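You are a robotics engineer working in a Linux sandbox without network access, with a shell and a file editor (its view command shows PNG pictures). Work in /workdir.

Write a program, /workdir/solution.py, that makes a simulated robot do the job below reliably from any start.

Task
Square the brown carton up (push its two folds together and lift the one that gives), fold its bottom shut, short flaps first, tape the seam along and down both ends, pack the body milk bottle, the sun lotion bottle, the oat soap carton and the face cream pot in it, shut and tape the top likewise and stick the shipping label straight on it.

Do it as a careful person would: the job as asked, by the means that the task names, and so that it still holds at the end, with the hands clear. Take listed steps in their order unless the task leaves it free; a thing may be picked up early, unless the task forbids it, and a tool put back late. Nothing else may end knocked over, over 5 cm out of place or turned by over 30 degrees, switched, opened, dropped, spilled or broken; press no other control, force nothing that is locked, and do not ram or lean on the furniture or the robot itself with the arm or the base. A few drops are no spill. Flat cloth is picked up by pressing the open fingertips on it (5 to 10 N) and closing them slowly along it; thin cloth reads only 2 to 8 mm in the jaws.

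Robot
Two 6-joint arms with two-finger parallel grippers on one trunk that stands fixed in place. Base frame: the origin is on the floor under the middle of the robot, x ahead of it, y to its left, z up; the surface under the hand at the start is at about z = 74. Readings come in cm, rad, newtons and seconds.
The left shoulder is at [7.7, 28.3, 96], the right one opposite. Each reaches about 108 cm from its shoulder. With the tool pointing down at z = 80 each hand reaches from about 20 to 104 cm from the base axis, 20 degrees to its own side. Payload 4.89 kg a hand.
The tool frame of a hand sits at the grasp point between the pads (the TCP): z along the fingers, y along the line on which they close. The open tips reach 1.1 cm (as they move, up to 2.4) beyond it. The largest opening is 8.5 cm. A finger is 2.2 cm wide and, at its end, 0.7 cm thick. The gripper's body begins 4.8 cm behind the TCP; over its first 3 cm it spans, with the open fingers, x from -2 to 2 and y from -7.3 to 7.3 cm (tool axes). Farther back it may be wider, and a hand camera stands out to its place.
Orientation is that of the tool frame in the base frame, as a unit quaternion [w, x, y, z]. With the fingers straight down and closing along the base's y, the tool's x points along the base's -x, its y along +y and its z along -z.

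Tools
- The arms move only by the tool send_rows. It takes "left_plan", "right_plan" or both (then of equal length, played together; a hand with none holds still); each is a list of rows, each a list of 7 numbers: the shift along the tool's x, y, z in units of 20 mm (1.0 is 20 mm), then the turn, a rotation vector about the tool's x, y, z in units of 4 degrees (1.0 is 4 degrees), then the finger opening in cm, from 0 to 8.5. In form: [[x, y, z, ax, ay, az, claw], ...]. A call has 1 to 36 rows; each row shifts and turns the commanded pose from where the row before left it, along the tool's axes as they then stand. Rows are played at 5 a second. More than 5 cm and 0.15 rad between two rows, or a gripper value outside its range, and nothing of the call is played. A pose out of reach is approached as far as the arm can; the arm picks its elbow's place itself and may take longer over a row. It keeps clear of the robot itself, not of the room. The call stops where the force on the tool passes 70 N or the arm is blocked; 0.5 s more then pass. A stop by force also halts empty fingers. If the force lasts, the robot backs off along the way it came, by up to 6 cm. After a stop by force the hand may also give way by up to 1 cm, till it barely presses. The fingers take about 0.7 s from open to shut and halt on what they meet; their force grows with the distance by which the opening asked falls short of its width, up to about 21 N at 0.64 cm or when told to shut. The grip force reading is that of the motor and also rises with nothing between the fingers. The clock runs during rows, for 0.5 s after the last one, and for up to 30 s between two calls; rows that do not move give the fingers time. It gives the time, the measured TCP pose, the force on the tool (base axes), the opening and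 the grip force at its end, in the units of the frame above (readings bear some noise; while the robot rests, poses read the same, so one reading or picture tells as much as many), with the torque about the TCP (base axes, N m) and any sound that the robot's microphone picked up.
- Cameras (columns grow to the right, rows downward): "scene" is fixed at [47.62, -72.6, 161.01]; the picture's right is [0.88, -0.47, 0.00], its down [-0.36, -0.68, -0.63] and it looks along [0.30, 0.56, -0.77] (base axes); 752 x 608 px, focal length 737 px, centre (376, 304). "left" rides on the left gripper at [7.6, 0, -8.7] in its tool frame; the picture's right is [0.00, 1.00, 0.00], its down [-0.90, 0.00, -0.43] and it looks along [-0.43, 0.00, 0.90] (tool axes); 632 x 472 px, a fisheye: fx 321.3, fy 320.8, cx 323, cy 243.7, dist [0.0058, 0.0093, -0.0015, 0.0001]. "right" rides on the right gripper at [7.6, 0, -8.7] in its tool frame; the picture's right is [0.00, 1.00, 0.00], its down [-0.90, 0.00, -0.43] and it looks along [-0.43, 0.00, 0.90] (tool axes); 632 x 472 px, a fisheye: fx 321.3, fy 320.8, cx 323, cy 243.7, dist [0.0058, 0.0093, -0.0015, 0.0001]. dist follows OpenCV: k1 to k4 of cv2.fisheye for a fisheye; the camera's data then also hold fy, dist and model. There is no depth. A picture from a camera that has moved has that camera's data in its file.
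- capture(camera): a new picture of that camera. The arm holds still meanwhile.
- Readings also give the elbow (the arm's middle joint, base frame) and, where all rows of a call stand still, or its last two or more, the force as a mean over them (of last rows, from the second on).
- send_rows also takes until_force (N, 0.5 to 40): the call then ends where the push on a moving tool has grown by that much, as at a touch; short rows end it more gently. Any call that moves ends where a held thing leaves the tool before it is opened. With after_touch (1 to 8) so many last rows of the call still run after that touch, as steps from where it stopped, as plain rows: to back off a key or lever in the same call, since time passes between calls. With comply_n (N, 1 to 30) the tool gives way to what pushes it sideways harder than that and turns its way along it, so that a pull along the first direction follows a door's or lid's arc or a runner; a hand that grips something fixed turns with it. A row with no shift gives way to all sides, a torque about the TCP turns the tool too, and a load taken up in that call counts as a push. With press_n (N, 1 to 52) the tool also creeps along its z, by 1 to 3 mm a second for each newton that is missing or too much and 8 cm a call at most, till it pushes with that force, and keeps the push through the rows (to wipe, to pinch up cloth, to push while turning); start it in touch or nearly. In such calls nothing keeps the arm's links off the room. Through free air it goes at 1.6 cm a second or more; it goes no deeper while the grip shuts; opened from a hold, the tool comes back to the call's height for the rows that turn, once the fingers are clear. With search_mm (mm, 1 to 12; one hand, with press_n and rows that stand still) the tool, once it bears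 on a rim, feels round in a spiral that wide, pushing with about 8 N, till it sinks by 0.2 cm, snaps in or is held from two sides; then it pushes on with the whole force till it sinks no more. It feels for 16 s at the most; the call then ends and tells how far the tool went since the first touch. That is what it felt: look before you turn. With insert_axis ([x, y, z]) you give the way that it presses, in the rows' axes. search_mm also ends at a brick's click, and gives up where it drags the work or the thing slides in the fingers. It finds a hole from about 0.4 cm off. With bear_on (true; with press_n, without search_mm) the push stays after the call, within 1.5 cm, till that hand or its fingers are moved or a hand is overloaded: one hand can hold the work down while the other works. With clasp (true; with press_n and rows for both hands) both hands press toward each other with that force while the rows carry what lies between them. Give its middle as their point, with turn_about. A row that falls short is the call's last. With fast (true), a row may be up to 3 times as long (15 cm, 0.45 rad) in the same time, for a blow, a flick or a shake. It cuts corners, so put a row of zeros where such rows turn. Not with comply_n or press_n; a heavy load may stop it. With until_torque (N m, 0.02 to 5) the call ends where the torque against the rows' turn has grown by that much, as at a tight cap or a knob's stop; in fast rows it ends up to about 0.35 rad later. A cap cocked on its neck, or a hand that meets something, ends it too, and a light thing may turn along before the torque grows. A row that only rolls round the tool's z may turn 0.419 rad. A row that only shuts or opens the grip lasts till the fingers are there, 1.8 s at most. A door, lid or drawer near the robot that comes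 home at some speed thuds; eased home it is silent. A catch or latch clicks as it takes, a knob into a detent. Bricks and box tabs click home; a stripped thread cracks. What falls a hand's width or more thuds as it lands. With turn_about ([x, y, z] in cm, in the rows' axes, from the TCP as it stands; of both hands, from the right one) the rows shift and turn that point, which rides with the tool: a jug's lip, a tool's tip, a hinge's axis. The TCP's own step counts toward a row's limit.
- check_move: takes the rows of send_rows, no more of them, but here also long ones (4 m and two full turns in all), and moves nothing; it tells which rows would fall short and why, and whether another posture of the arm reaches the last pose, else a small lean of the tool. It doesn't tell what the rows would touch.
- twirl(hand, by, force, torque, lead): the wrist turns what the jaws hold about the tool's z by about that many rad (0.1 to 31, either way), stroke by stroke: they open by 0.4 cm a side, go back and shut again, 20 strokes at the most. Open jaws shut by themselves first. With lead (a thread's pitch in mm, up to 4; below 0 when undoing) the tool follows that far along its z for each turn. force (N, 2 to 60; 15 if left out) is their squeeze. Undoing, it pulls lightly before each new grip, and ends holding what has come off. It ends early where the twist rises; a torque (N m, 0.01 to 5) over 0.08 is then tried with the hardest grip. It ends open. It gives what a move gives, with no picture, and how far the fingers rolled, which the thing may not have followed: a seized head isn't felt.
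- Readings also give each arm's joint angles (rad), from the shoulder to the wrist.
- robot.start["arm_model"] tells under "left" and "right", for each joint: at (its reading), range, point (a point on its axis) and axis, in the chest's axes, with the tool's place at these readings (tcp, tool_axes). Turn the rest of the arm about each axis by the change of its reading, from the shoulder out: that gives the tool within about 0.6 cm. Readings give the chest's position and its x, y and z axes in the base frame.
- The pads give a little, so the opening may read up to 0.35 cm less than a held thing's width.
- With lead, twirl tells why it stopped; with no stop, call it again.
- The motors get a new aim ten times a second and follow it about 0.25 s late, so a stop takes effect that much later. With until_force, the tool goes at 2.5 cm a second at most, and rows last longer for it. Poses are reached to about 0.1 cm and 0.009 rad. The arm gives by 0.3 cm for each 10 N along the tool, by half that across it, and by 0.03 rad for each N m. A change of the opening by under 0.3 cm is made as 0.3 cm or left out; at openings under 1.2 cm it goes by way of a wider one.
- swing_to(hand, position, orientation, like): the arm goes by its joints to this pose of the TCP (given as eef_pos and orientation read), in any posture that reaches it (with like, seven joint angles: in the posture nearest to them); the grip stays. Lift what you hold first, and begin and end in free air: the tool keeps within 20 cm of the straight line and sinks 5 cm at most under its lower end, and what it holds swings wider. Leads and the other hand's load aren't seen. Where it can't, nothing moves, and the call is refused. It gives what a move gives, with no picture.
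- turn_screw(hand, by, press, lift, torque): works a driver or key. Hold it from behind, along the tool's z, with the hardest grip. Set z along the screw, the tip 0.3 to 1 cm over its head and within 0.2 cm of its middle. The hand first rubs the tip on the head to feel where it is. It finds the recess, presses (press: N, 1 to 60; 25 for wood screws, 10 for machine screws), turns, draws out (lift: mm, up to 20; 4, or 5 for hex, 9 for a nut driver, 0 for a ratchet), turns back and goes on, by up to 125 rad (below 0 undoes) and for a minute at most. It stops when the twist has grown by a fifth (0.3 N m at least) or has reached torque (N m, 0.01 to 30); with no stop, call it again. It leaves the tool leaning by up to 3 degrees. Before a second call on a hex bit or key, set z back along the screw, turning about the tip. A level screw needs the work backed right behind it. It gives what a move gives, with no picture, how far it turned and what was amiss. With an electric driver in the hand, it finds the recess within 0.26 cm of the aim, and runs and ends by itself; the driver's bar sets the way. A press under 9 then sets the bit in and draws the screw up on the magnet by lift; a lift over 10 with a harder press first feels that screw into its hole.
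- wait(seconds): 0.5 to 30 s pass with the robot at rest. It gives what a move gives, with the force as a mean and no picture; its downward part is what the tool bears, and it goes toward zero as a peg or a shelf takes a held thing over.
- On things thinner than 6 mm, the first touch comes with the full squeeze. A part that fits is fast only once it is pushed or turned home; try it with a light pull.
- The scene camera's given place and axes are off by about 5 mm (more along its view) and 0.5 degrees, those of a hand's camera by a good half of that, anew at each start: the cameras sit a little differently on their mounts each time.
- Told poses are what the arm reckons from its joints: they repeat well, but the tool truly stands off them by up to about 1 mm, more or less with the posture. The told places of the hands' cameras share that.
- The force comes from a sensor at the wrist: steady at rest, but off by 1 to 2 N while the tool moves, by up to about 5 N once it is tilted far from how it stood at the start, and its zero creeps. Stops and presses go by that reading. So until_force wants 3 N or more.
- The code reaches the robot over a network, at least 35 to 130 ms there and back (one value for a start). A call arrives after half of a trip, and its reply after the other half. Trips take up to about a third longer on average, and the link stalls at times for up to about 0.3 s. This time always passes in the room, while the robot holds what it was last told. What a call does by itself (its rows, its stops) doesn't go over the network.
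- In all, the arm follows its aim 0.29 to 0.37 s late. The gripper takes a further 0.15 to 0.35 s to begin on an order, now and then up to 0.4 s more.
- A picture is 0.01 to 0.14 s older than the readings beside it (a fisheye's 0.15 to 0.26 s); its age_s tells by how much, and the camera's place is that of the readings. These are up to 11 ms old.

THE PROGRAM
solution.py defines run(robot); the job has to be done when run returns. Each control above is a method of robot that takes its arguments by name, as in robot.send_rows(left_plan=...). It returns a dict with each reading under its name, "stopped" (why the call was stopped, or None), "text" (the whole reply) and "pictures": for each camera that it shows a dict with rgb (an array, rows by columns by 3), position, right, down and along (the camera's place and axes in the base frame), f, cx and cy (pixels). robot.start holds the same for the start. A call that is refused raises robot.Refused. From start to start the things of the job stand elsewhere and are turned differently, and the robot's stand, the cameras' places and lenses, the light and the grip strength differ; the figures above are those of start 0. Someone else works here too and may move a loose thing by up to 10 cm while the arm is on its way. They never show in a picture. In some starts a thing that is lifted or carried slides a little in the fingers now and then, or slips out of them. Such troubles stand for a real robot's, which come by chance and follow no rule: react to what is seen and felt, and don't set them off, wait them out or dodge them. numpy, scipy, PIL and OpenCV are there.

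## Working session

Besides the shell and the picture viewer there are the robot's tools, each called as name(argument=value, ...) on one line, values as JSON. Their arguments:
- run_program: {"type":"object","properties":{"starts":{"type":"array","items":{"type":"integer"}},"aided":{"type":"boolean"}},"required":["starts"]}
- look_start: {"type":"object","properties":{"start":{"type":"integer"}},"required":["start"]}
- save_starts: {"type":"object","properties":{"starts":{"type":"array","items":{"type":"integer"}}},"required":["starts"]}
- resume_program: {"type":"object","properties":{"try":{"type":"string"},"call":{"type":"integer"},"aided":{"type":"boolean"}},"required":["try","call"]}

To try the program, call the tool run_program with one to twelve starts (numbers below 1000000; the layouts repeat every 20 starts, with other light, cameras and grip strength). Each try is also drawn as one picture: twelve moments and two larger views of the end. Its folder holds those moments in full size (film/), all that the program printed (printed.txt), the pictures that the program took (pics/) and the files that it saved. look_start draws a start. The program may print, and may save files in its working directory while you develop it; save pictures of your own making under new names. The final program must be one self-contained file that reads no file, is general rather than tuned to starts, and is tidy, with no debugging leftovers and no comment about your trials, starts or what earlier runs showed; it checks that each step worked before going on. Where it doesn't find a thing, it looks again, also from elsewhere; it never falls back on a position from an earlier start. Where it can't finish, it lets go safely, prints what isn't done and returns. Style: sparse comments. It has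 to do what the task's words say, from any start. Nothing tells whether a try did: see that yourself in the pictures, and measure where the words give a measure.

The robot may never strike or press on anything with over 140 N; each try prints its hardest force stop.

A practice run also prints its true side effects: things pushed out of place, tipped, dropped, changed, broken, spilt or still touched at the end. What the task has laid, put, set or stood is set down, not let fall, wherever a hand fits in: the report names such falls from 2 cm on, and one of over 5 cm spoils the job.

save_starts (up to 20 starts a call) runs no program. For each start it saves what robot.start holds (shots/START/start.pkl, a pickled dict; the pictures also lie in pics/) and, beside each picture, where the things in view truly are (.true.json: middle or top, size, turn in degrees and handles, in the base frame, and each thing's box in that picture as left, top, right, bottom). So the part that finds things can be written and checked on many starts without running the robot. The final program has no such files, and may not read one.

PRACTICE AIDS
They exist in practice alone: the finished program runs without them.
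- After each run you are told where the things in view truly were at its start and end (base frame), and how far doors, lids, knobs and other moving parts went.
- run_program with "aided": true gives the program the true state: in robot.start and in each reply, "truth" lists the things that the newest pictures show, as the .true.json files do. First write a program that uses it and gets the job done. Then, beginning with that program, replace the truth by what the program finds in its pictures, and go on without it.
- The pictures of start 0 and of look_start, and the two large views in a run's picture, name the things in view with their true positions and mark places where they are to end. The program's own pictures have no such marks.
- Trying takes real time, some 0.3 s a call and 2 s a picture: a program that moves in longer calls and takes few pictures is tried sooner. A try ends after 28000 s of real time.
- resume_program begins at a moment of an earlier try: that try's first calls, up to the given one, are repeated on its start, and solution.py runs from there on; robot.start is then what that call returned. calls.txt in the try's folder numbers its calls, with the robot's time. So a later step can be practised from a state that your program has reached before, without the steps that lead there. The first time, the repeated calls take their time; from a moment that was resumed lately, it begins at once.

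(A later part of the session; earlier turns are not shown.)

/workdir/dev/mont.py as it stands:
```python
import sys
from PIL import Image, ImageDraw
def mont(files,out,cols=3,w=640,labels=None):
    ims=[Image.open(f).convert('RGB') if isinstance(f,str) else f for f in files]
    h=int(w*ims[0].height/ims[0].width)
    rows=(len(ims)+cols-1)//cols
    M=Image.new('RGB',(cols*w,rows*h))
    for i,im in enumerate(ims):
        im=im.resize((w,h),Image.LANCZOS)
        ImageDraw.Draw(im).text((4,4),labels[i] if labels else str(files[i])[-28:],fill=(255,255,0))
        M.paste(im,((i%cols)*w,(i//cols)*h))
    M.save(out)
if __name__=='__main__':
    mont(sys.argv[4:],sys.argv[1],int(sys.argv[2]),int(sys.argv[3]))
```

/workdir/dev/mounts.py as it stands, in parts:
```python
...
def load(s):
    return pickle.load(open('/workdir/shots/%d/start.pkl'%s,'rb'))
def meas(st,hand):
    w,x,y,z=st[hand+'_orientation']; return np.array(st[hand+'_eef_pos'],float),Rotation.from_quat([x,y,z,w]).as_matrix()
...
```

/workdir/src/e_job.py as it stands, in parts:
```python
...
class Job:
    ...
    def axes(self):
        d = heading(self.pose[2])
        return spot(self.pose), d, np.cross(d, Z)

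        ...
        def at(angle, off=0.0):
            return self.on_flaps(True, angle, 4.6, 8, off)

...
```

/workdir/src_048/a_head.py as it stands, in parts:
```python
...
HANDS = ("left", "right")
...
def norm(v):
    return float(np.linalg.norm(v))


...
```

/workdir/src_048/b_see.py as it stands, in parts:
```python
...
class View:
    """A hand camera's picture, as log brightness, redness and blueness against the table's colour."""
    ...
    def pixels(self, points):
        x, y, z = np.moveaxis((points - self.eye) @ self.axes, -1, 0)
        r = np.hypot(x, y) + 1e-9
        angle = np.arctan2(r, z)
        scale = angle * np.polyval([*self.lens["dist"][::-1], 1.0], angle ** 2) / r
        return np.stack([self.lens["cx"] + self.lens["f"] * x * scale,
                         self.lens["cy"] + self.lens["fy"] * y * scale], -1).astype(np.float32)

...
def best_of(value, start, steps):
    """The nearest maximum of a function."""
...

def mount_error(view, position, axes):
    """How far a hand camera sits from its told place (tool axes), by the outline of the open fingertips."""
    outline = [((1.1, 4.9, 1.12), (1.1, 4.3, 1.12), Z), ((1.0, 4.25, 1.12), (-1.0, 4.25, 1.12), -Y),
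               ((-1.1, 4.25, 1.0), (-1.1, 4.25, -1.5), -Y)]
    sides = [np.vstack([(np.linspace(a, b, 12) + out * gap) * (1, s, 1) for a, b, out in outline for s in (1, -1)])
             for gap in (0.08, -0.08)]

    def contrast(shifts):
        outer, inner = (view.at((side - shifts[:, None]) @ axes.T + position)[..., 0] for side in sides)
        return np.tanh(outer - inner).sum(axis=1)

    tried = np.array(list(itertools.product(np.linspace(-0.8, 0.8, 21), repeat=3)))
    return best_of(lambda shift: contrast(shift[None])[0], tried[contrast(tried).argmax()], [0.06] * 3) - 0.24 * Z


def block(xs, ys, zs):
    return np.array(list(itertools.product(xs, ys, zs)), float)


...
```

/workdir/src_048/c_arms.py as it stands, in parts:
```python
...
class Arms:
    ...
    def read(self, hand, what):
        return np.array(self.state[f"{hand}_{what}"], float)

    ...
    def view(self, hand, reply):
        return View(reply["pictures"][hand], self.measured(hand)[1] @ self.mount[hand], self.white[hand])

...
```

View /workdir/view/mounts.png

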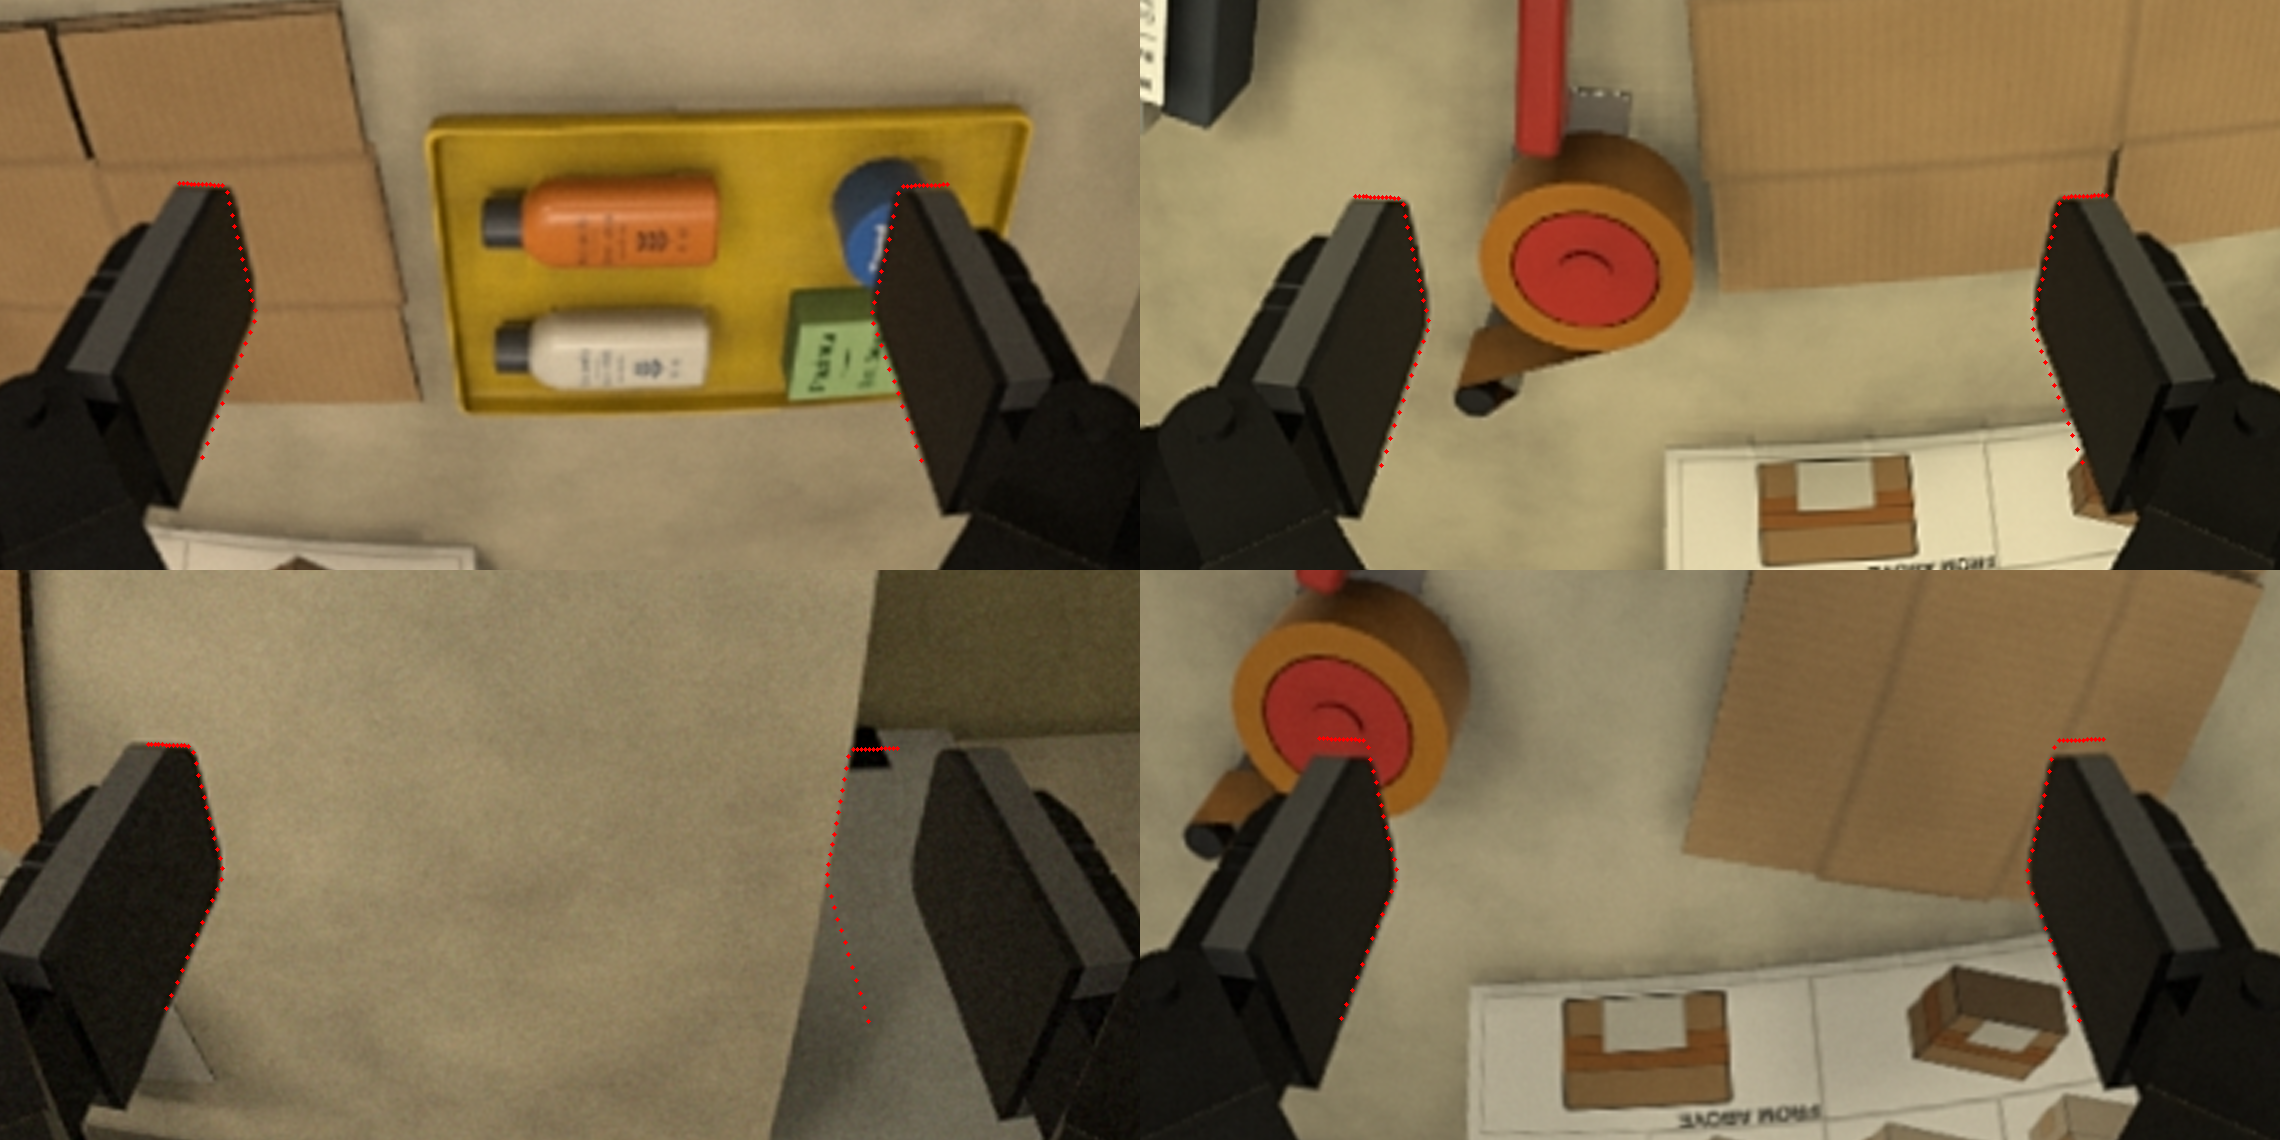

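```bash
cd /workdir; ls runs/049_start216 | head -40; ls runs/049_start216/pics | head -12; cat runs/049_start216/pics/001_left.json 2>/dev/null | head -30; head -20 runs/049_start216/calls.txt; cat dev/probe.py
```

```text
calls.txt
film
film.png
pics
printed.txt
solution.py
000_left.json
000_left.png
000_right.json
000_right.png
000_scene.json
000_scene.png
003_left.json
003_left.png
004_right.json
004_right.png
008_left.json
008_left.png
1 3.4 s send_rows
2 4.5 s wait
3 4.5 s capture
4 4.6 s capture
5 7.0 s send_rows
6 8.1 s wait
7 8.2 s capture
8 8.3 s capture
9 12.4 s send_rows
10 14.1 s send_rows
11 21.9 s send_rows
12 23.4 s send_rows
13 26.9 s send_rows
14 28.0 s wait
15 28.1 s capture
16 28.1 s capture
17 32.2 s send_rows
18 33.9 s send_rows
19 39.2 s send_rows
20 40.8 s send_rows


# ================= probe (development only)
import sys, pickle, base64, time, traceback
np.set_printoptions(precision=2, suppress=True, linewidth=250)
RESUME = None
STOP_AFTER = None
EXPERIMENT = None
DROPS = {}
SEED = 0
CHANCE = 1
_LOG = open('log.txt', 'w')
def log(*a): print(*a, file=_LOG, flush=True)
def f1(v): return '(' + ' '.join('%.1f' % x for x in v) + ')'
def f2(v): return '(' + ' '.join('%.2f' % x for x in v) + ')'
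_AB = {'C left wall': 'W', 'C front bottom flap': 'Fb', 'C back bottom flap': 'Bb', 'C left bottom flap': 'Lb', 'C right bottom flap': 'Rb',
       'C front top flap': 'Ft', 'C back top flap': 'Bt', 'C left top flap': 'Lt', 'C right top flap': 'Rt'}
class Probe:
    def __init__(s, robot, calls=0):
        s.busy_ = False; s.r, s.calls, s.start, s.Refused, s.T, s.clock, s.last = robot, calls, robot.start, robot.Refused, {}, 0, {}
        s.take(robot.start)
    def take(s, r):
        if r.get('truth'): s.T = {t['name'].replace('brown carton', 'C'): t for t in r['truth']}
        s.clock = r.get('clock', s.clock); s.last = r
    def __getattr__(s, k):
        def call(**kw):
            if k == 'send_rows' and DROPS and not s.busy_:
                r = dropping(s, kw)
                if r is not None: return r
            try: r = getattr(s.r, k)(**kw)
            except s.Refused as e:
                log('REFUSED', k, e); raise
            s.calls += 1; s.take(r)
            if r.get('stopped') and 'as much as was asked' not in r['stopped'] or r.get('heard'): log('STOP #%d %.0fs %s of %d rows: %s heard %s' % (s.calls, s.clock, where(), len(kw.get('left_plan') or kw.get('right_plan') or []), r.get('stopped'), r.get('heard')))
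            return r
        return call
P = None; JOB = None; RNG = None; BUDGET = {}; COUNT = collections.Counter()
def dropping(s, kw):
    """Practice only: opens the fingers a little at some row of a free carry."""
    for hand in list(BUDGET):
        if hand not in JOB.arms.holding: del BUDGET[hand]
    for hand in JOB.arms.holding:
        if hand not in BUDGET:
            COUNT[hand] += 1; lifts, lo, hi = DROPS.get(hand, ((), 0, 0))
            if lifts == 'each':
                COUNT[JOB.at] += 1; lifts = (COUNT[hand],) * (COUNT[JOB.at] == 1 and RNG.random() < CHANCE)
            BUDGET[hand] = int(RNG.integers(lo, hi)) if COUNT[hand] in lifts else 10 ** 6
        rows = kw.get(hand + '_plan')
        if not rows or 'until_force' in kw or where().startswith(('roll', 'bear')): continue
        if BUDGET[hand] > len(rows): BUDGET[hand] -= len(rows); continue
        n, BUDGET[hand] = BUDGET[hand], 10 ** 6
        s.busy_ = True
        r = s.send_rows(**{k: v[:n] for k, v in kw.items()}); g = float(r[hand + '_finger_gap'])
        r = s.send_rows(**{hand + '_plan': [[0] * 6 + [min(8.5, g + 0.6)]] * 6})
        r = dict(s.send_rows(**{hand + '_plan': [[0] * 6 + [0]] * 4})); s.busy_ = False
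        log('DROP #%d %s row %d of %d at %s gap %.1f' % (s.calls, where(), n, len(rows), f1(r[hand + '_eef_pos']), r[hand + '_finger_gap']))
        s.busy_ = True; s.wait(seconds=2); c = s.capture(camera='scene'); s.busy_ = False
        log('LANDED', '; '.join('%s %s yaw %.0f tilt %.0f' % (n[:9], f1(s.T[n]['centre']), s.T[n]['yaw'], s.T[n]['tilt']) for n in GOODS if n in s.T))
        r['stopped'] = 'stopped in row %d: the held thing left the tool' % n
        return r
def where():
    fr = sys._getframe(2); out = []
    while fr:
        if fr.f_code.co_qualname.startswith('Job.') and fr.f_code.co_name not in ('attempt', '<genexpr>'): out.append('%s:%d' % (fr.f_code.co_name, fr.f_lineno - JOB0))
        fr = fr.f_back
    return out[0] if out else ''
JOB0 = JOB_OFFSET
def carton_truth():
    T = P.T
    if 'C' not in T: return ''
    s = 'C%s%.0f/%.0f' % (f1(T['C']['centre']), T['C']['yaw'], T['C']['tilt'])
    if 'C back wall' in T: s += ' mid' + f2((np.array(T['C']['centre']) + T['C back wall']['centre']) / 2)
    return s + ' ' + ' '.join('%s%.0f' % (a, T[n]['now']) for n, a in _AB.items() if n in T and abs(T[n]['now']) > 1.5)
def status(A, hands):
    s = A.state
    txt = ' '.join('%s%s F%s g%.1f' % (h[0], f1(A.read(h, 'eef_pos')), f1(A.force(h)), s[h + '_finger_gap']) for h in hands)
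    extra = [(str(v)[:90] if k == 'stopped' else k[:40] + ':' + str(v)[:110]) for k, v in s.items() if not k.startswith(('left_', 'right_', 'chest', 'left joints', 'right joints', 'stopped in', 'stops so')) and k not in ('text', 'clock', 'truth', 'pictures', 'taken') and v]
    return '%s %s %s' % (txt, carton_truth(), extra or '')
_move = Arms.move
def move(self, paths, *a, **k):
    try: return _move(self, paths, *a, **k)
    finally: log('  #%d %.0fs %s %s' % (P.calls, P.clock, where(), status(self, list(paths))))
Arms.move = move
_wait = Arms.wait
def wait(self, *a):
    _wait(self, *a); log('  #%d %.0fs %s wait %s' % (P.calls, P.clock, where(), status(self, [h for h in HANDS if norm(self.force(h)) > 3])))
Arms.wait = wait
def true_pose(name, T):
    key = {'flat carton': 'C', 'tray': 'yellow kit tray', 'tape gun': 'red tape gun', 'label': 'shipping label'}.get(name, name)
    if key not in T: return None
    t = T[key]; c = np.array(t['centre']); yaw = t['yaw']
    if name == 'flat carton': c = c + 7.5 * heading(yaw)
    elif name == 'tape gun': c = c + 3.4 * heading(yaw) + .7 * heading(yaw + 90)
    else: yaw += 90
    if 'bottle' in name: c = c - 1.0 * heading(yaw)
    return vec(c[0], c[1], wrap(yaw))
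_locate = locate; SEES = []
def locate(views, name, *a, **k):
    t0 = time.process_time(); p = _locate(views, name, *a, **k); t = true_pose(name, P.T); e = ''
    if p is not None and t is not None:
        e = p - t; e[2] = wrap(e[2], 360 if THINGS[name].marks is not None or 'gun' in name else 180) * ('pot' not in name); e[:2] = turn(Z, -t[2])[:2, :2] @ e[:2]; e = 'err' + f2(e)
    SEES.append((name, a, k, [(v.lens['position'], v.eye - v.lens['position'], v.white) for v in views], t, P.T)); pickle.dump(SEES, open('sees.pkl', 'wb'))
    log('SEE #%d %s %s: %s share %.2f true %s %s (%.1fs)' % (P.calls, where(), name, None if p is None else f1(p), SHARE, None if t is None else f1(t), e, time.process_time() - t0))
    return p
_fit = fit
def fit(patches, solids, *a, **k):
    t0 = time.process_time(); v, share = _fit(patches, solids, *a, **k)
    if sys._getframe(1).f_code.co_name != 'locate' and not QUIET:
        log('FIT #%d %s %s share %.2f | %s (%.1fs)' % (P.calls, where(), f2(v), share, carton_truth(), time.process_time() - t0))
        ims = []
        for p in patches:
            im = cv2.cvtColor(np.clip(128 + 120 * p.score, 0, 255).astype(np.uint8), cv2.COLOR_GRAY2BGR)
            cv2.drawContours(im, cv2.findContours(p.silhouette(solids(v)), cv2.RETR_LIST, cv2.CHAIN_APPROX_NONE)[0], -1, (0, 0, 255)); ims.append(im)
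        cv2.imwrite('fit_%03d.png' % P.calls, np.hstack(ims))
    return v, share
_see_roller = Job.see_roller
def see_roller(self, held):
    try: return _see_roller(self, held)
    finally:
        g = P.T.get('red tape gun')
        if g:
            p, R = self.arms.measured('right'); G = R @ gun_in_hand(0).T
            v = G.T @ (np.array(g['centre']) - g['handles'][0]); sag = math.degrees(math.atan2(-v[2], v[0]))
            log('GUN true sag %.1f grip %s' % (sag, f2((G @ turn(Y, sag)).T @ (p - g['handles'][0]) + vec(-23.35, 3.45, 0))))
Job.see_roller = see_roller
_share_of = share_of
def share_of(*a):
    v = _share_of(*a); log('SHARE %s %.2f' % (where(), v)); return v
_expect = expect
def expect(c, m):
    if not c: log('FAILED #%d %s: %s' % (P.calls, where(), m))
    _expect(c, m)
_attempt = Job.attempt
class Halt(Exception): pass
def attempt(self, step):
    self.at = getattr(self, 'at', -1) + 1
    if RESUME and self.at < self.begin: return
    if STOP_AFTER is not None and self.at > STOP_AFTER: raise Halt
    A = self.arms
    state = ({k: v for k, v in vars(self).items() if k not in ('arms', 'begin', 'last_look')}, {k: v for k, v in vars(A).items() if k not in ('robot', 'state')}, P.calls)
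    open('state_%02d.txt' % self.at, 'w').write(base64.b64encode(pickle.dumps(state)).decode())
    log('STEP %d %s: call %d, %.0f s' % (self.at, self.steps()[self.at][0], P.calls, P.clock))
    _attempt(self, step)
Job.attempt = attempt
_init = Job.__init__
def init(self, robot):
    if RESUME:
        j, a, P.calls = pickle.loads(base64.b64decode(RESUME))
        if 'left_eef_pos' not in robot.start: robot.start = robot.wait(seconds=0.5)
    _init(self, robot)
    global JOB, RNG
    JOB, RNG = self, np.random.default_rng([SEED, int(self.arms.state['pictures']['left']['rgb'].sum())] if 'left' in self.arms.state.get('pictures', {}) else SEED)
    if RESUME:
        vars(self).update(j); vars(self.arms).update(a); self.begin, self.at = j['at'], -1
Job.__init__ = init
_fallen = locate_fallen_gun
def locate_fallen_gun(*a):
    global QUIET
    t0 = time.process_time(); QUIET = True; v = _fallen(*a); QUIET = False; g = P.T.get('red tape gun'); t = ''
    if g:
        h = np.array(g['handles'][0]); t = 'true handle %s yaw %.0f tilt %.0f z %.1f' % (f1(h), g['yaw'], g['tilt'], g['centre'][2])
        if v is not None: t += ' err' + f1(turn(Z, -v[3]) @ (v[:3] - 3.05 * gun_axes(*v[3:])[:, 0] - h))
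    log('FALLEN #%d %s %s %s (%.1fs)' % (P.calls, where(), None if v is None else f1(v), t, time.process_time() - t0))
    return v
QUIET = False
_steps = Job.steps
def steps(self):
    if EXPERIMENT == 'gun':
        def drop():
            if self.gun_home is not None: return
            self.gun_home = self.seen["tape gun"]; _, d, _ = self.see_flaps()
            self.find("tape gun", "right", down(self.seen["tape gun"][2]), (-6, 0, 0)); self.take_gun()
            self.arms.one("right", self.gun_at(-15.5, 9, 0, vec(8, 20.3))); self.arms.one("right", self.gun_at(-14.5, -6, 0, vec(8, 20.3))); self.arms.one("right", self.gun_at(-15.5, 9, 0, vec(8, 20.3)));  self.put_back('right')
        def fetch():
            self.fetch_gun(); log('RECOVERED')
        def again(): COUNT.clear()
        return _steps(self)[:6] + [('drop', drop), ('fetch', fetch), ('again', again)] * 4
    return _steps(self)
Job.steps = steps
_run = run
def run(robot):
    global P
    P = Probe(robot)
    try: _run(P)
    except Halt: pass
    except Exception:
        log(traceback.format_exc()); print(traceback.format_exc()[-600:])
    log('END call %d, %.0f s' % (P.calls, P.clock))
```

```bash
cd /workdir; cat > dev/mounts2.py <<'E'
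import sys; sys.path.insert(0,'/workdir/dev')
from mounts import *
from multiprocessing import Pool
def pic(f):
    j=json.load(open(f[:-4]+'.json')); j['rgb']=cv2.imread(f)[...,::-1].copy(); return j
def views_of(s,hand,n=6):
    st=load(s); p,a=meas(st,hand); v0=View(st['pictures'][hand])
    rel_p=v0.axes.T@(p-v0.eye); rel_a=v0.axes.T@a
    run=glob.glob('/workdir/runs/04[89]_start%d'%s)[0]
    out=[]
    for f in sorted(glob.glob(run+'/pics/*_%s.png'%hand))[:n]:
        v=View(pic(f),0,v0.white); out.append((v,v.eye+v.axes@rel_p,v.axes@rel_a))
    return out
def new(view, position, axes):
    outline = [((1.1, 4.9, 1.12), (1.1, 4.3, 1.12), Z), ((1.0, 4.25, 1.12), (-1.0, 4.25, 1.12), -Y),
               ((-1.1, 4.25, 1.0), (-1.1, 4.25, -1.5), -Y)]
    sides = [np.vstack([(np.linspace(a, b, 12) + out * gap) * (1, s, 1) for a, b, out in outline for s in (1, -1)])
             for gap in (0.08, -0.08)]
    def contrast(shifts):
        outer, inner = (view.at((side - shifts[:, None]) @ axes.T + position) for side in sides)
        outer, inner = (t[..., 0] + np.maximum(t[..., 1:].max(-1),0) for t in (outer,inner))
        return (np.tanh(outer - inner)*np.clip(-inner-0.3,0,1)).sum(axis=1)
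    tried = np.array(list(itertools.product(np.linspace(-0.8, 0.8, 21), repeat=3)))
    return best_of(lambda shift: contrast(shift[None])[0], tried[contrast(tried).argmax()], [0.06] * 3) - 0.24 * Z
def one(a):
    s,hand=a; V=views_of(s,hand)
    return s,hand,np.array([mount_error(*v) for v in V]),np.array([new(*v) for v in V])
if __name__=='__main__':
    with Pool(8) as p:
        for s,hand,A,B in p.map(one,[(s,h) for s in range(200,220) for h in HANDS]):
            mA,mB=np.median(A,0),np.median(B,0)
            print(s,hand[0],mA,'dev',np.linalg.norm(A-mA,axis=1),'| new',mB,np.linalg.norm(B-mB,axis=1))
E
nproc; OMP_NUM_THREADS=1 python3 dev/mounts2.py
```

```text
2
200 l [ 0.09 -0.19 -0.46] dev [0.06 0.04 0.03 0.03 0.09 0.07] | new [-0.04 -0.18 -0.55] [0.03 0.02 0.01 0.04 0.19 0.26]
200 r [ 0.09  0.17 -0.3 ] dev [0.01 0.08 0.02 0.01 0.18 0.17] | new [-0.02  0.18 -0.4 ] [0.01 0.03 0.01 0.01 0.25 0.24]
201 l [ 0.18  0.02 -0.16] dev [0.02 0.01 0.01 0.04 0.24 0.13] | new [ 0.08  0.01 -0.26] [0.04 0.02 0.04 0.02 0.72 0.91]
201 r [-0.08  0.42  0.37] dev [0.01 0.01 0.   0.06 0.01 0.  ] | new [-0.21  0.42  0.27] [0.02 0.   0.   0.04 0.03 0.03]
202 l [ 0.29  0.09 -0.87] dev [0.01 0.01 0.01 0.   0.05 0.03] | new [ 0.13  0.08 -0.93] [0.   0.01 0.01 0.01 0.06 0.24]
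202 r [ 0.1  -0.06  0.1 ] dev [0.15 0.07 0.09 0.01 0.09 0.09] | new [-0.02 -0.06  0.09] [0.03 0.03 0.01 0.06 0.22 0.21]
203 l [-0.33 -0.14  0.19] dev [0.   0.01 0.03 0.   0.02 0.01] | new [-0.48 -0.14  0.11] [0.02 0.02 0.01 0.01 0.02 0.04]
203 r [-0.56  0.11  0.5 ] dev [0.01 0.   0.01 0.03 0.06 0.08] | new [-0.69  0.12  0.43] [0.06 0.01 0.01 0.02 0.21 0.21]
204 l [0.21 0.14 0.21] dev [0.01 0.01 0.02 0.01 0.02 0.05] | new [0.09 0.14 0.11] [0.03 0.02 0.03 0.01 0.96 0.98]
204 r [ 0.52 -0.25 -0.41] dev [0.04 0.02 0.01 0.05 0.02 0.01] | new [ 0.38 -0.25 -0.48] [0.03 0.01 0.03 0.04 0.03 0.02]
205 l [-0.11 -0.31 -0.23] dev [0.   0.01 0.   0.01 0.19 0.1 ] | new [-0.24 -0.31 -0.32] [0.01 0.01 0.01 0.01 0.26 0.05]
205 r [ 0.27 -0.19  0.02] dev [0.17 0.01 0.01 0.01 0.13 0.09] | new [ 0.15 -0.19 -0.06] [0.02 0.01 0.02 0.01 0.26 0.26]
206 l [-0.24  0.04  0.4 ] dev [0.03 0.02 0.03 0.02 0.41 0.45] | new [-0.36  0.04  0.29] [0.02 0.02 0.04 0.02 0.44 0.59]
206 r [-0.13 -0.01  0.26] dev [0.01 0.02 0.01 0.04 0.07 0.15] | new [-0.27 -0.01  0.18] [0.01 0.01 0.01 0.02 0.03 0.24]
207 l [-0.13  0.09 -0.07] dev [0.   0.   0.01 0.01 1.4  1.2 ] | new [-0.25  0.09 -0.17] [0.03 0.03 0.04 0.04 1.36 1.17]
207 r [-0.36 -0.24  0.01] dev [0.02 0.03 0.02 0.02 0.18 0.19] | new [-0.48 -0.23 -0.09] [0.02 0.02 0.02 0.01 0.25 0.25]
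208 l [ 0.08  0.05 -0.67] dev [0.03 0.02 0.02 0.01 0.12 0.19] | new [-0.04  0.05 -0.74] [0.03 0.02 0.01 0.02 0.24 0.24]
208 r [-0.18  0.04  0.26] dev [0.03 0.01 0.02 0.05 0.17 0.02] | new [-0.31  0.04  0.17] [0.02 0.02 0.02 0.02 0.04 0.03]
209 l [ 0.16 -0.05  0.43] dev [0.02 0.02 0.03 0.03 0.05 0.02] | new [ 0.26 -0.15  0.19] [0.27 0.25 0.26 0.25 0.54 0.52]
209 r [-0.18 -0.17  0.15] dev [0.01 0.01 0.01 0.03 0.02 0.01] | new [-0.29 -0.16  0.04] [0.01 0.01 0.   0.23 0.01 0.04]
210 l [-0.47 -0.2   0.26] dev [0.01 0.   0.   0.01 0.06 0.65] | new [-0.52 -0.21  0.16] [0.07 0.08 0.08 0.12 0.52 0.62]
210 r [0.02 0.31 0.09] dev [0.02 0.   0.   0.03 0.04 0.07] | new [-0.12  0.32  0.02] [0.03 0.03 0.03 0.08 0.1  0.22]
211 l [ 0.07 -0.16 -0.37] dev [0.01 0.   0.   0.03 0.   0.26] | new [-0.07 -0.16 -0.47] [0.01 0.02 0.01 0.01 0.02 0.1 ]
211 r [-0.48  0.37  0.58] dev [0.18 0.01 0.03 0.03 0.03 0.04] | new [-0.6   0.37  0.5 ] [0.   0.   0.02 0.03 0.02 0.03]
212 l [ 0.22  0.03 -0.42] dev [0.   0.   0.02 0.03 0.12 0.08] | new [ 0.09  0.02 -0.51] [0.01 0.02 0.01 0.02 0.61 0.59]
212 r [ 0.01 -0.42 -0.17] dev [0.15 0.   0.   0.03 0.05 0.01] | new [-0.12 -0.41 -0.24] [0.01 0.01 0.   0.02 0.17 0.19]
213 l [-0.21 -0.27  0.01] dev [0.01 0.   0.01 0.   0.07 0.06] | new [-0.34 -0.27 -0.08] [0.01 0.03 0.01 0.01 0.03 0.22]
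213 r [-0.14  0.06  0.58] dev [0.02 0.01 0.01 0.01 0.02 0.03] | new [-0.27  0.05  0.49] [0.   0.02 0.02 0.03 0.02 0.05]
214 l [ 0.09  0.3  -0.08] dev [0.01 0.   0.   0.01 0.25 0.07] | new [-0.02  0.3  -0.18] [0.01 0.01 0.   0.01 0.27 0.21]
214 r [-0.34 -0.15  0.05] dev [0.   0.   0.   0.03 0.01 0.01] | new [-0.48 -0.15 -0.03] [0.01 0.   0.01 0.04 0.03 0.04]
215 l [ 0.16  0.2  -0.15] dev [0.01 0.   0.   0.   0.69 0.04] | new [ 0.04  0.2  -0.24] [0.01 0.03 0.   0.   0.71 0.19]
215 r [ 0.44 -0.13 -0.26] dev [0.01 0.01 0.01 0.01 0.16 0.01] | new [ 0.32 -0.13 -0.34] [0.01 0.01 0.   0.04 0.22 0.22]
216 l [-0.6   0.41  0.51] dev [1.29 0.03 0.14 0.03 0.32 0.33] | new [-0.1   0.76 -0.22] [0.07 1.08 0.07 0.15 0.22 1.1 ]
216 r [-0.24  0.    0.14] dev [0.19 0.   0.   0.01 0.01 0.01] | new [-0.36  0.01  0.04] [0.   0.   0.   0.02 0.02 0.02]
217 l [ 0.4   0.1  -0.04] dev [0.   0.01 0.   0.   0.04 0.01] | new [ 0.25  0.11 -0.11] [0.02 0.02 0.03 0.01 0.03 0.06]
217 r [-0.48 -0.16  0.09] dev [0.01 0.   0.02 0.03 0.01 0.01] | new [-0.6  -0.16 -0.  ] [0.   0.01 0.   0.05 0.   0.  ]
218 l [ 0.22  0.02 -0.6 ] dev [0.19 0.03 0.01 0.01 0.17 0.07] | new [ 0.1   0.02 -0.67] [0.02 0.03 0.03 0.02 0.08 0.6 ]
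218 r [-0.06  0.06 -0.41] dev [0.01 0.02 0.02 0.01 0.03 0.03] | new [-0.19  0.05 -0.49] [0.01 0.03 0.03 0.02 0.06 0.25]
219 l [-0.26 -0.16 -0.37] dev [0.05 0.03 0.05 0.05 0.13 0.03] | new [-0.39 -0.16 -0.47] [0.01 0.08 0.08 0.   0.25 0.81]
219 r [-0.13  0.03 -0.1 ] dev [0.01 0.02 0.01 0.01 0.15 0.19] | new [-0.25  0.04 -0.19] [0.02 0.01 0.01 0.01 0.24 0.03]
```

```bash
cd /workdir; cat > dev/mounts3.py <<'E'
import sys; sys.path.insert(0,'/workdir/dev')
from mounts2 import *
import copy
def merged(V):
    v=copy.copy(V[-1][0]); v.tone=np.max([x[0].tone for x in V],axis=0); return mount_error(v,*V[-1][1:])
def one(a):
    s,hand=a; V=views_of(s,hand,4)
    ref=np.median([mount_error(*v) for v in V[1:]],0)
    return s,hand,ref,merged(V[:2])-ref,merged([V[0],V[3]])-ref,merged([V[0],V[1],V[3]])-ref
if __name__=='__main__':
    with Pool(2) as p: R=p.map(one,[(s,h) for s in range(200,220) for h in HANDS])
    for r in R:
        if max(map(norm,r[3:]))>0.06: print(*r)
    for k in (2,3,4,5): A=np.array([r[k] for r in R]); print(A.mean(0),A.std(0),abs(A).max(0))
E
OMP_NUM_THREADS=1 python3 dev/mounts3.py
```

```text
216 left [-0.62  0.41  0.53] [-0.   -0.33  0.04] [-0. -0.  0.] [ 0.04  0.03 -0.06]
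219 left [-0.28 -0.16 -0.34] [-0.  0.  0.] [ 0.02  0.   -0.06] [-0.01 -0.    0.  ]
[-0.06 -0.   -0.02] [0.28 0.2  0.35] [0.62 0.42 0.86]
[-0.   -0.01  0.  ] [0.01 0.05 0.01] [0.03 0.33 0.04]
[ 0.  0. -0.] [0.01 0.   0.02] [0.03 0.01 0.06]
[-0.  0.  0.] [0.01 0.01 0.01] [0.04 0.03 0.06]
```

```bash
cd /workdir; python3 dev/mont.py view/m.png 3 632 runs/049_start216/pics/00[03]_left.png $(ls runs/049_start216/pics/*_left.png | sed -n 4p)
```

```text
(no output)
```

View /workdir/view/m.png

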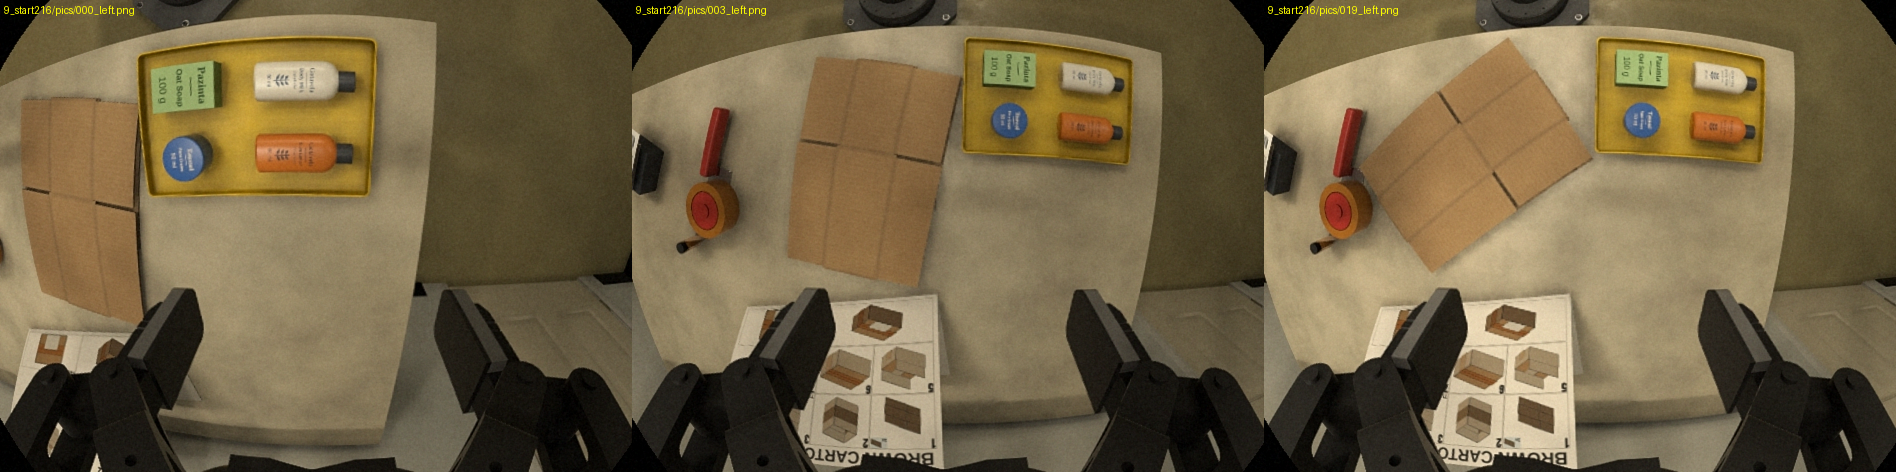

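```bash
cd /workdir; python3 - <<'E'
import re
p='src/b_see.py'; s=open(p).read()
a=s.index('def mount_error'); b=s.index('def block(')
s=s[:a]+'''def mount_error(views, position, axes):
    """How far a hand camera sits from where it is thought to (tool axes), by the outline of the open fingertips.

    The tool's pose is that of the last view. Only the fingers are dark in all views.
    """
    outline = [((1.1, 4.9, 0.88), (1.1, 4.3, 0.88), Z), ((1.0, 4.25, 0.88), (-1.0, 4.25, 0.88), -Y),
               ((-1.1, 4.25, 0.76), (-1.1, 4.25, -1.74), -Y)]
    sides = [np.vstack([(np.linspace(a, b, 12) + out * gap) * (1, s, 1) for a, b, out in outline for s in (1, -1)])
             for gap in (0.08, -0.08)]
    light = np.max([view.tone[..., 0] for view in views], axis=0)

    def contrast(shifts):
        outer, inner = (cv2.remap(light, views[-1].pixels((side - shifts[:, None]) @ axes.T + position), None,
                                  cv2.INTER_LINEAR) for side in sides)
        return np.tanh(outer - inner).sum(axis=1)

    tried = np.array(list(itertools.product(np.linspace(-1.2, 1.2, 31), repeat=3)))
    return best_of(lambda shift: contrast(shift[None])[0], tried[contrast(tried).argmax()], [0.06] * 3)


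'''+s[b:]
open(p,'w').write(s)
E
cat > dev/mounts3.py <<'E'
import sys; sys.path.insert(0,'/workdir/dev')
from mounts2 import *
import time
def merged(V): return mount_error([v[0] for v in V],*V[-1][1:])
def one(a):
    s,hand=a; V=views_of(s,hand,4)
    ref=np.median([merged([v]) for v in V[1:]],0)
    return s,hand,ref,merged(V[:1])-ref,merged(V[:2])-ref,merged([V[0],V[3]])-ref,merged([V[0],V[1],V[3]])-ref
if __name__=='__main__':
    t=time.time()
    with Pool(2) as p: R=p.map(one,[(s,h) for s in range(200,220) for h in HANDS])
    for r in R:
        if max(map(norm,r[3:]))>0.06: print(*r)
    for k in (2,3,4,5,6): A=np.array([r[k] for r in R]); print(A.mean(0),A.std(0),abs(A).max(0))
    print(time.time()-t)
E
OMP_NUM_THREADS=1 python3 dev/mounts3.py
```

```text
202 right [ 0.09 -0.06  0.16] [-0.12 -0.   -0.12] [-0.01 -0.    0.02] [-0.01 -0.   -0.01] [-0.01 -0.    0.02]
205 right [ 0.27 -0.19  0.03] [-0.12 -0.   -0.13] [ 0.   -0.   -0.01] [-0.01 -0.01 -0.  ] [ 0.   -0.   -0.02]
211 right [-0.48  0.38  0.6 ] [-0.11 -0.01 -0.17] [ 0.01 -0.   -0.01] [-0.  0.  0.] [-0.  0.  0.]
212 right [ 0.01 -0.42 -0.17] [-0.1  -0.01 -0.11] [0. 0. 0.] [-0.    0.    0.02] [0.   0.   0.01]
216 right [-0.24  0.    0.14] [-0.1   0.   -0.16] [0. 0. 0.] [ 0.01 -0.   -0.01] [ 0.01  0.   -0.01]
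218 left [ 0.23  0.02 -0.6 ] [-0.15 -0.01 -0.13] [-0.02  0.01  0.01] [-0.01 -0.    0.  ] [-0.02  0.01  0.01]
219 left [-0.28 -0.16 -0.34] [-0.01 -0.    0.01] [-0.  0.  0.] [ 0.02  0.   -0.06] [-0.01 -0.    0.  ]
[-0.06 -0.01 -0.01] [0.29 0.19 0.37] [0.89 0.42 0.9 ]
[-0.02 -0.   -0.02] [0.04 0.   0.05] [0.15 0.01 0.17]
[-0.  0.  0.] [0.01 0.   0.01] [0.03 0.01 0.02]
[ 0.  0. -0.] [0.01 0.   0.02] [0.03 0.01 0.06]
[-0.  0.  0.] [0.01 0.   0.01] [0.03 0.01 0.02]
96.64796233177185
```

```bash
cd /workdir; cat > dev/mounts4.py <<'E'
import sys; sys.path.insert(0,'/workdir/dev')
from mounts3 import *
tiles=[]
for s,hand in ((216,'left'),(202,'left'),(203,'right')):
    V=views_of(s,hand,2); m=merged(V); print(s,hand,m)
    v,p,a=V[-1]; im=cv2.resize(v.lens['rgb'][...,::-1].copy(),None,fx=3,fy=3,interpolation=cv2.INTER_CUBIC)
    for a0,b0 in [((1.1, 4.9, .88), (1.1, 4.3, .88)), ((1.0, 4.25, .88), (-1.0, 4.25, .88)),((-1.1, 4.25, .76), (-1.1, 4.25, -1.74))]:
        for sg in (1,-1):
            for q in v.pixels((np.linspace(a0,b0,12)*(1,sg,1)-m)@a.T+p): cv2.circle(im,(int(q[0]*3+1),int(q[1]*3+1)),2,(0,0,255),-1)
    tiles.append(im[3*260:3*400,3*130:3*510])
cv2.imwrite('/workdir/view/mounts.png',np.vstack(tiles))
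E
python3 dev/mounts4.py
```

```text
216 left [-0.89  0.23  0.9 ]
202 left [ 0.28  0.09 -0.86]
203 right [-0.58  0.12  0.51]
```

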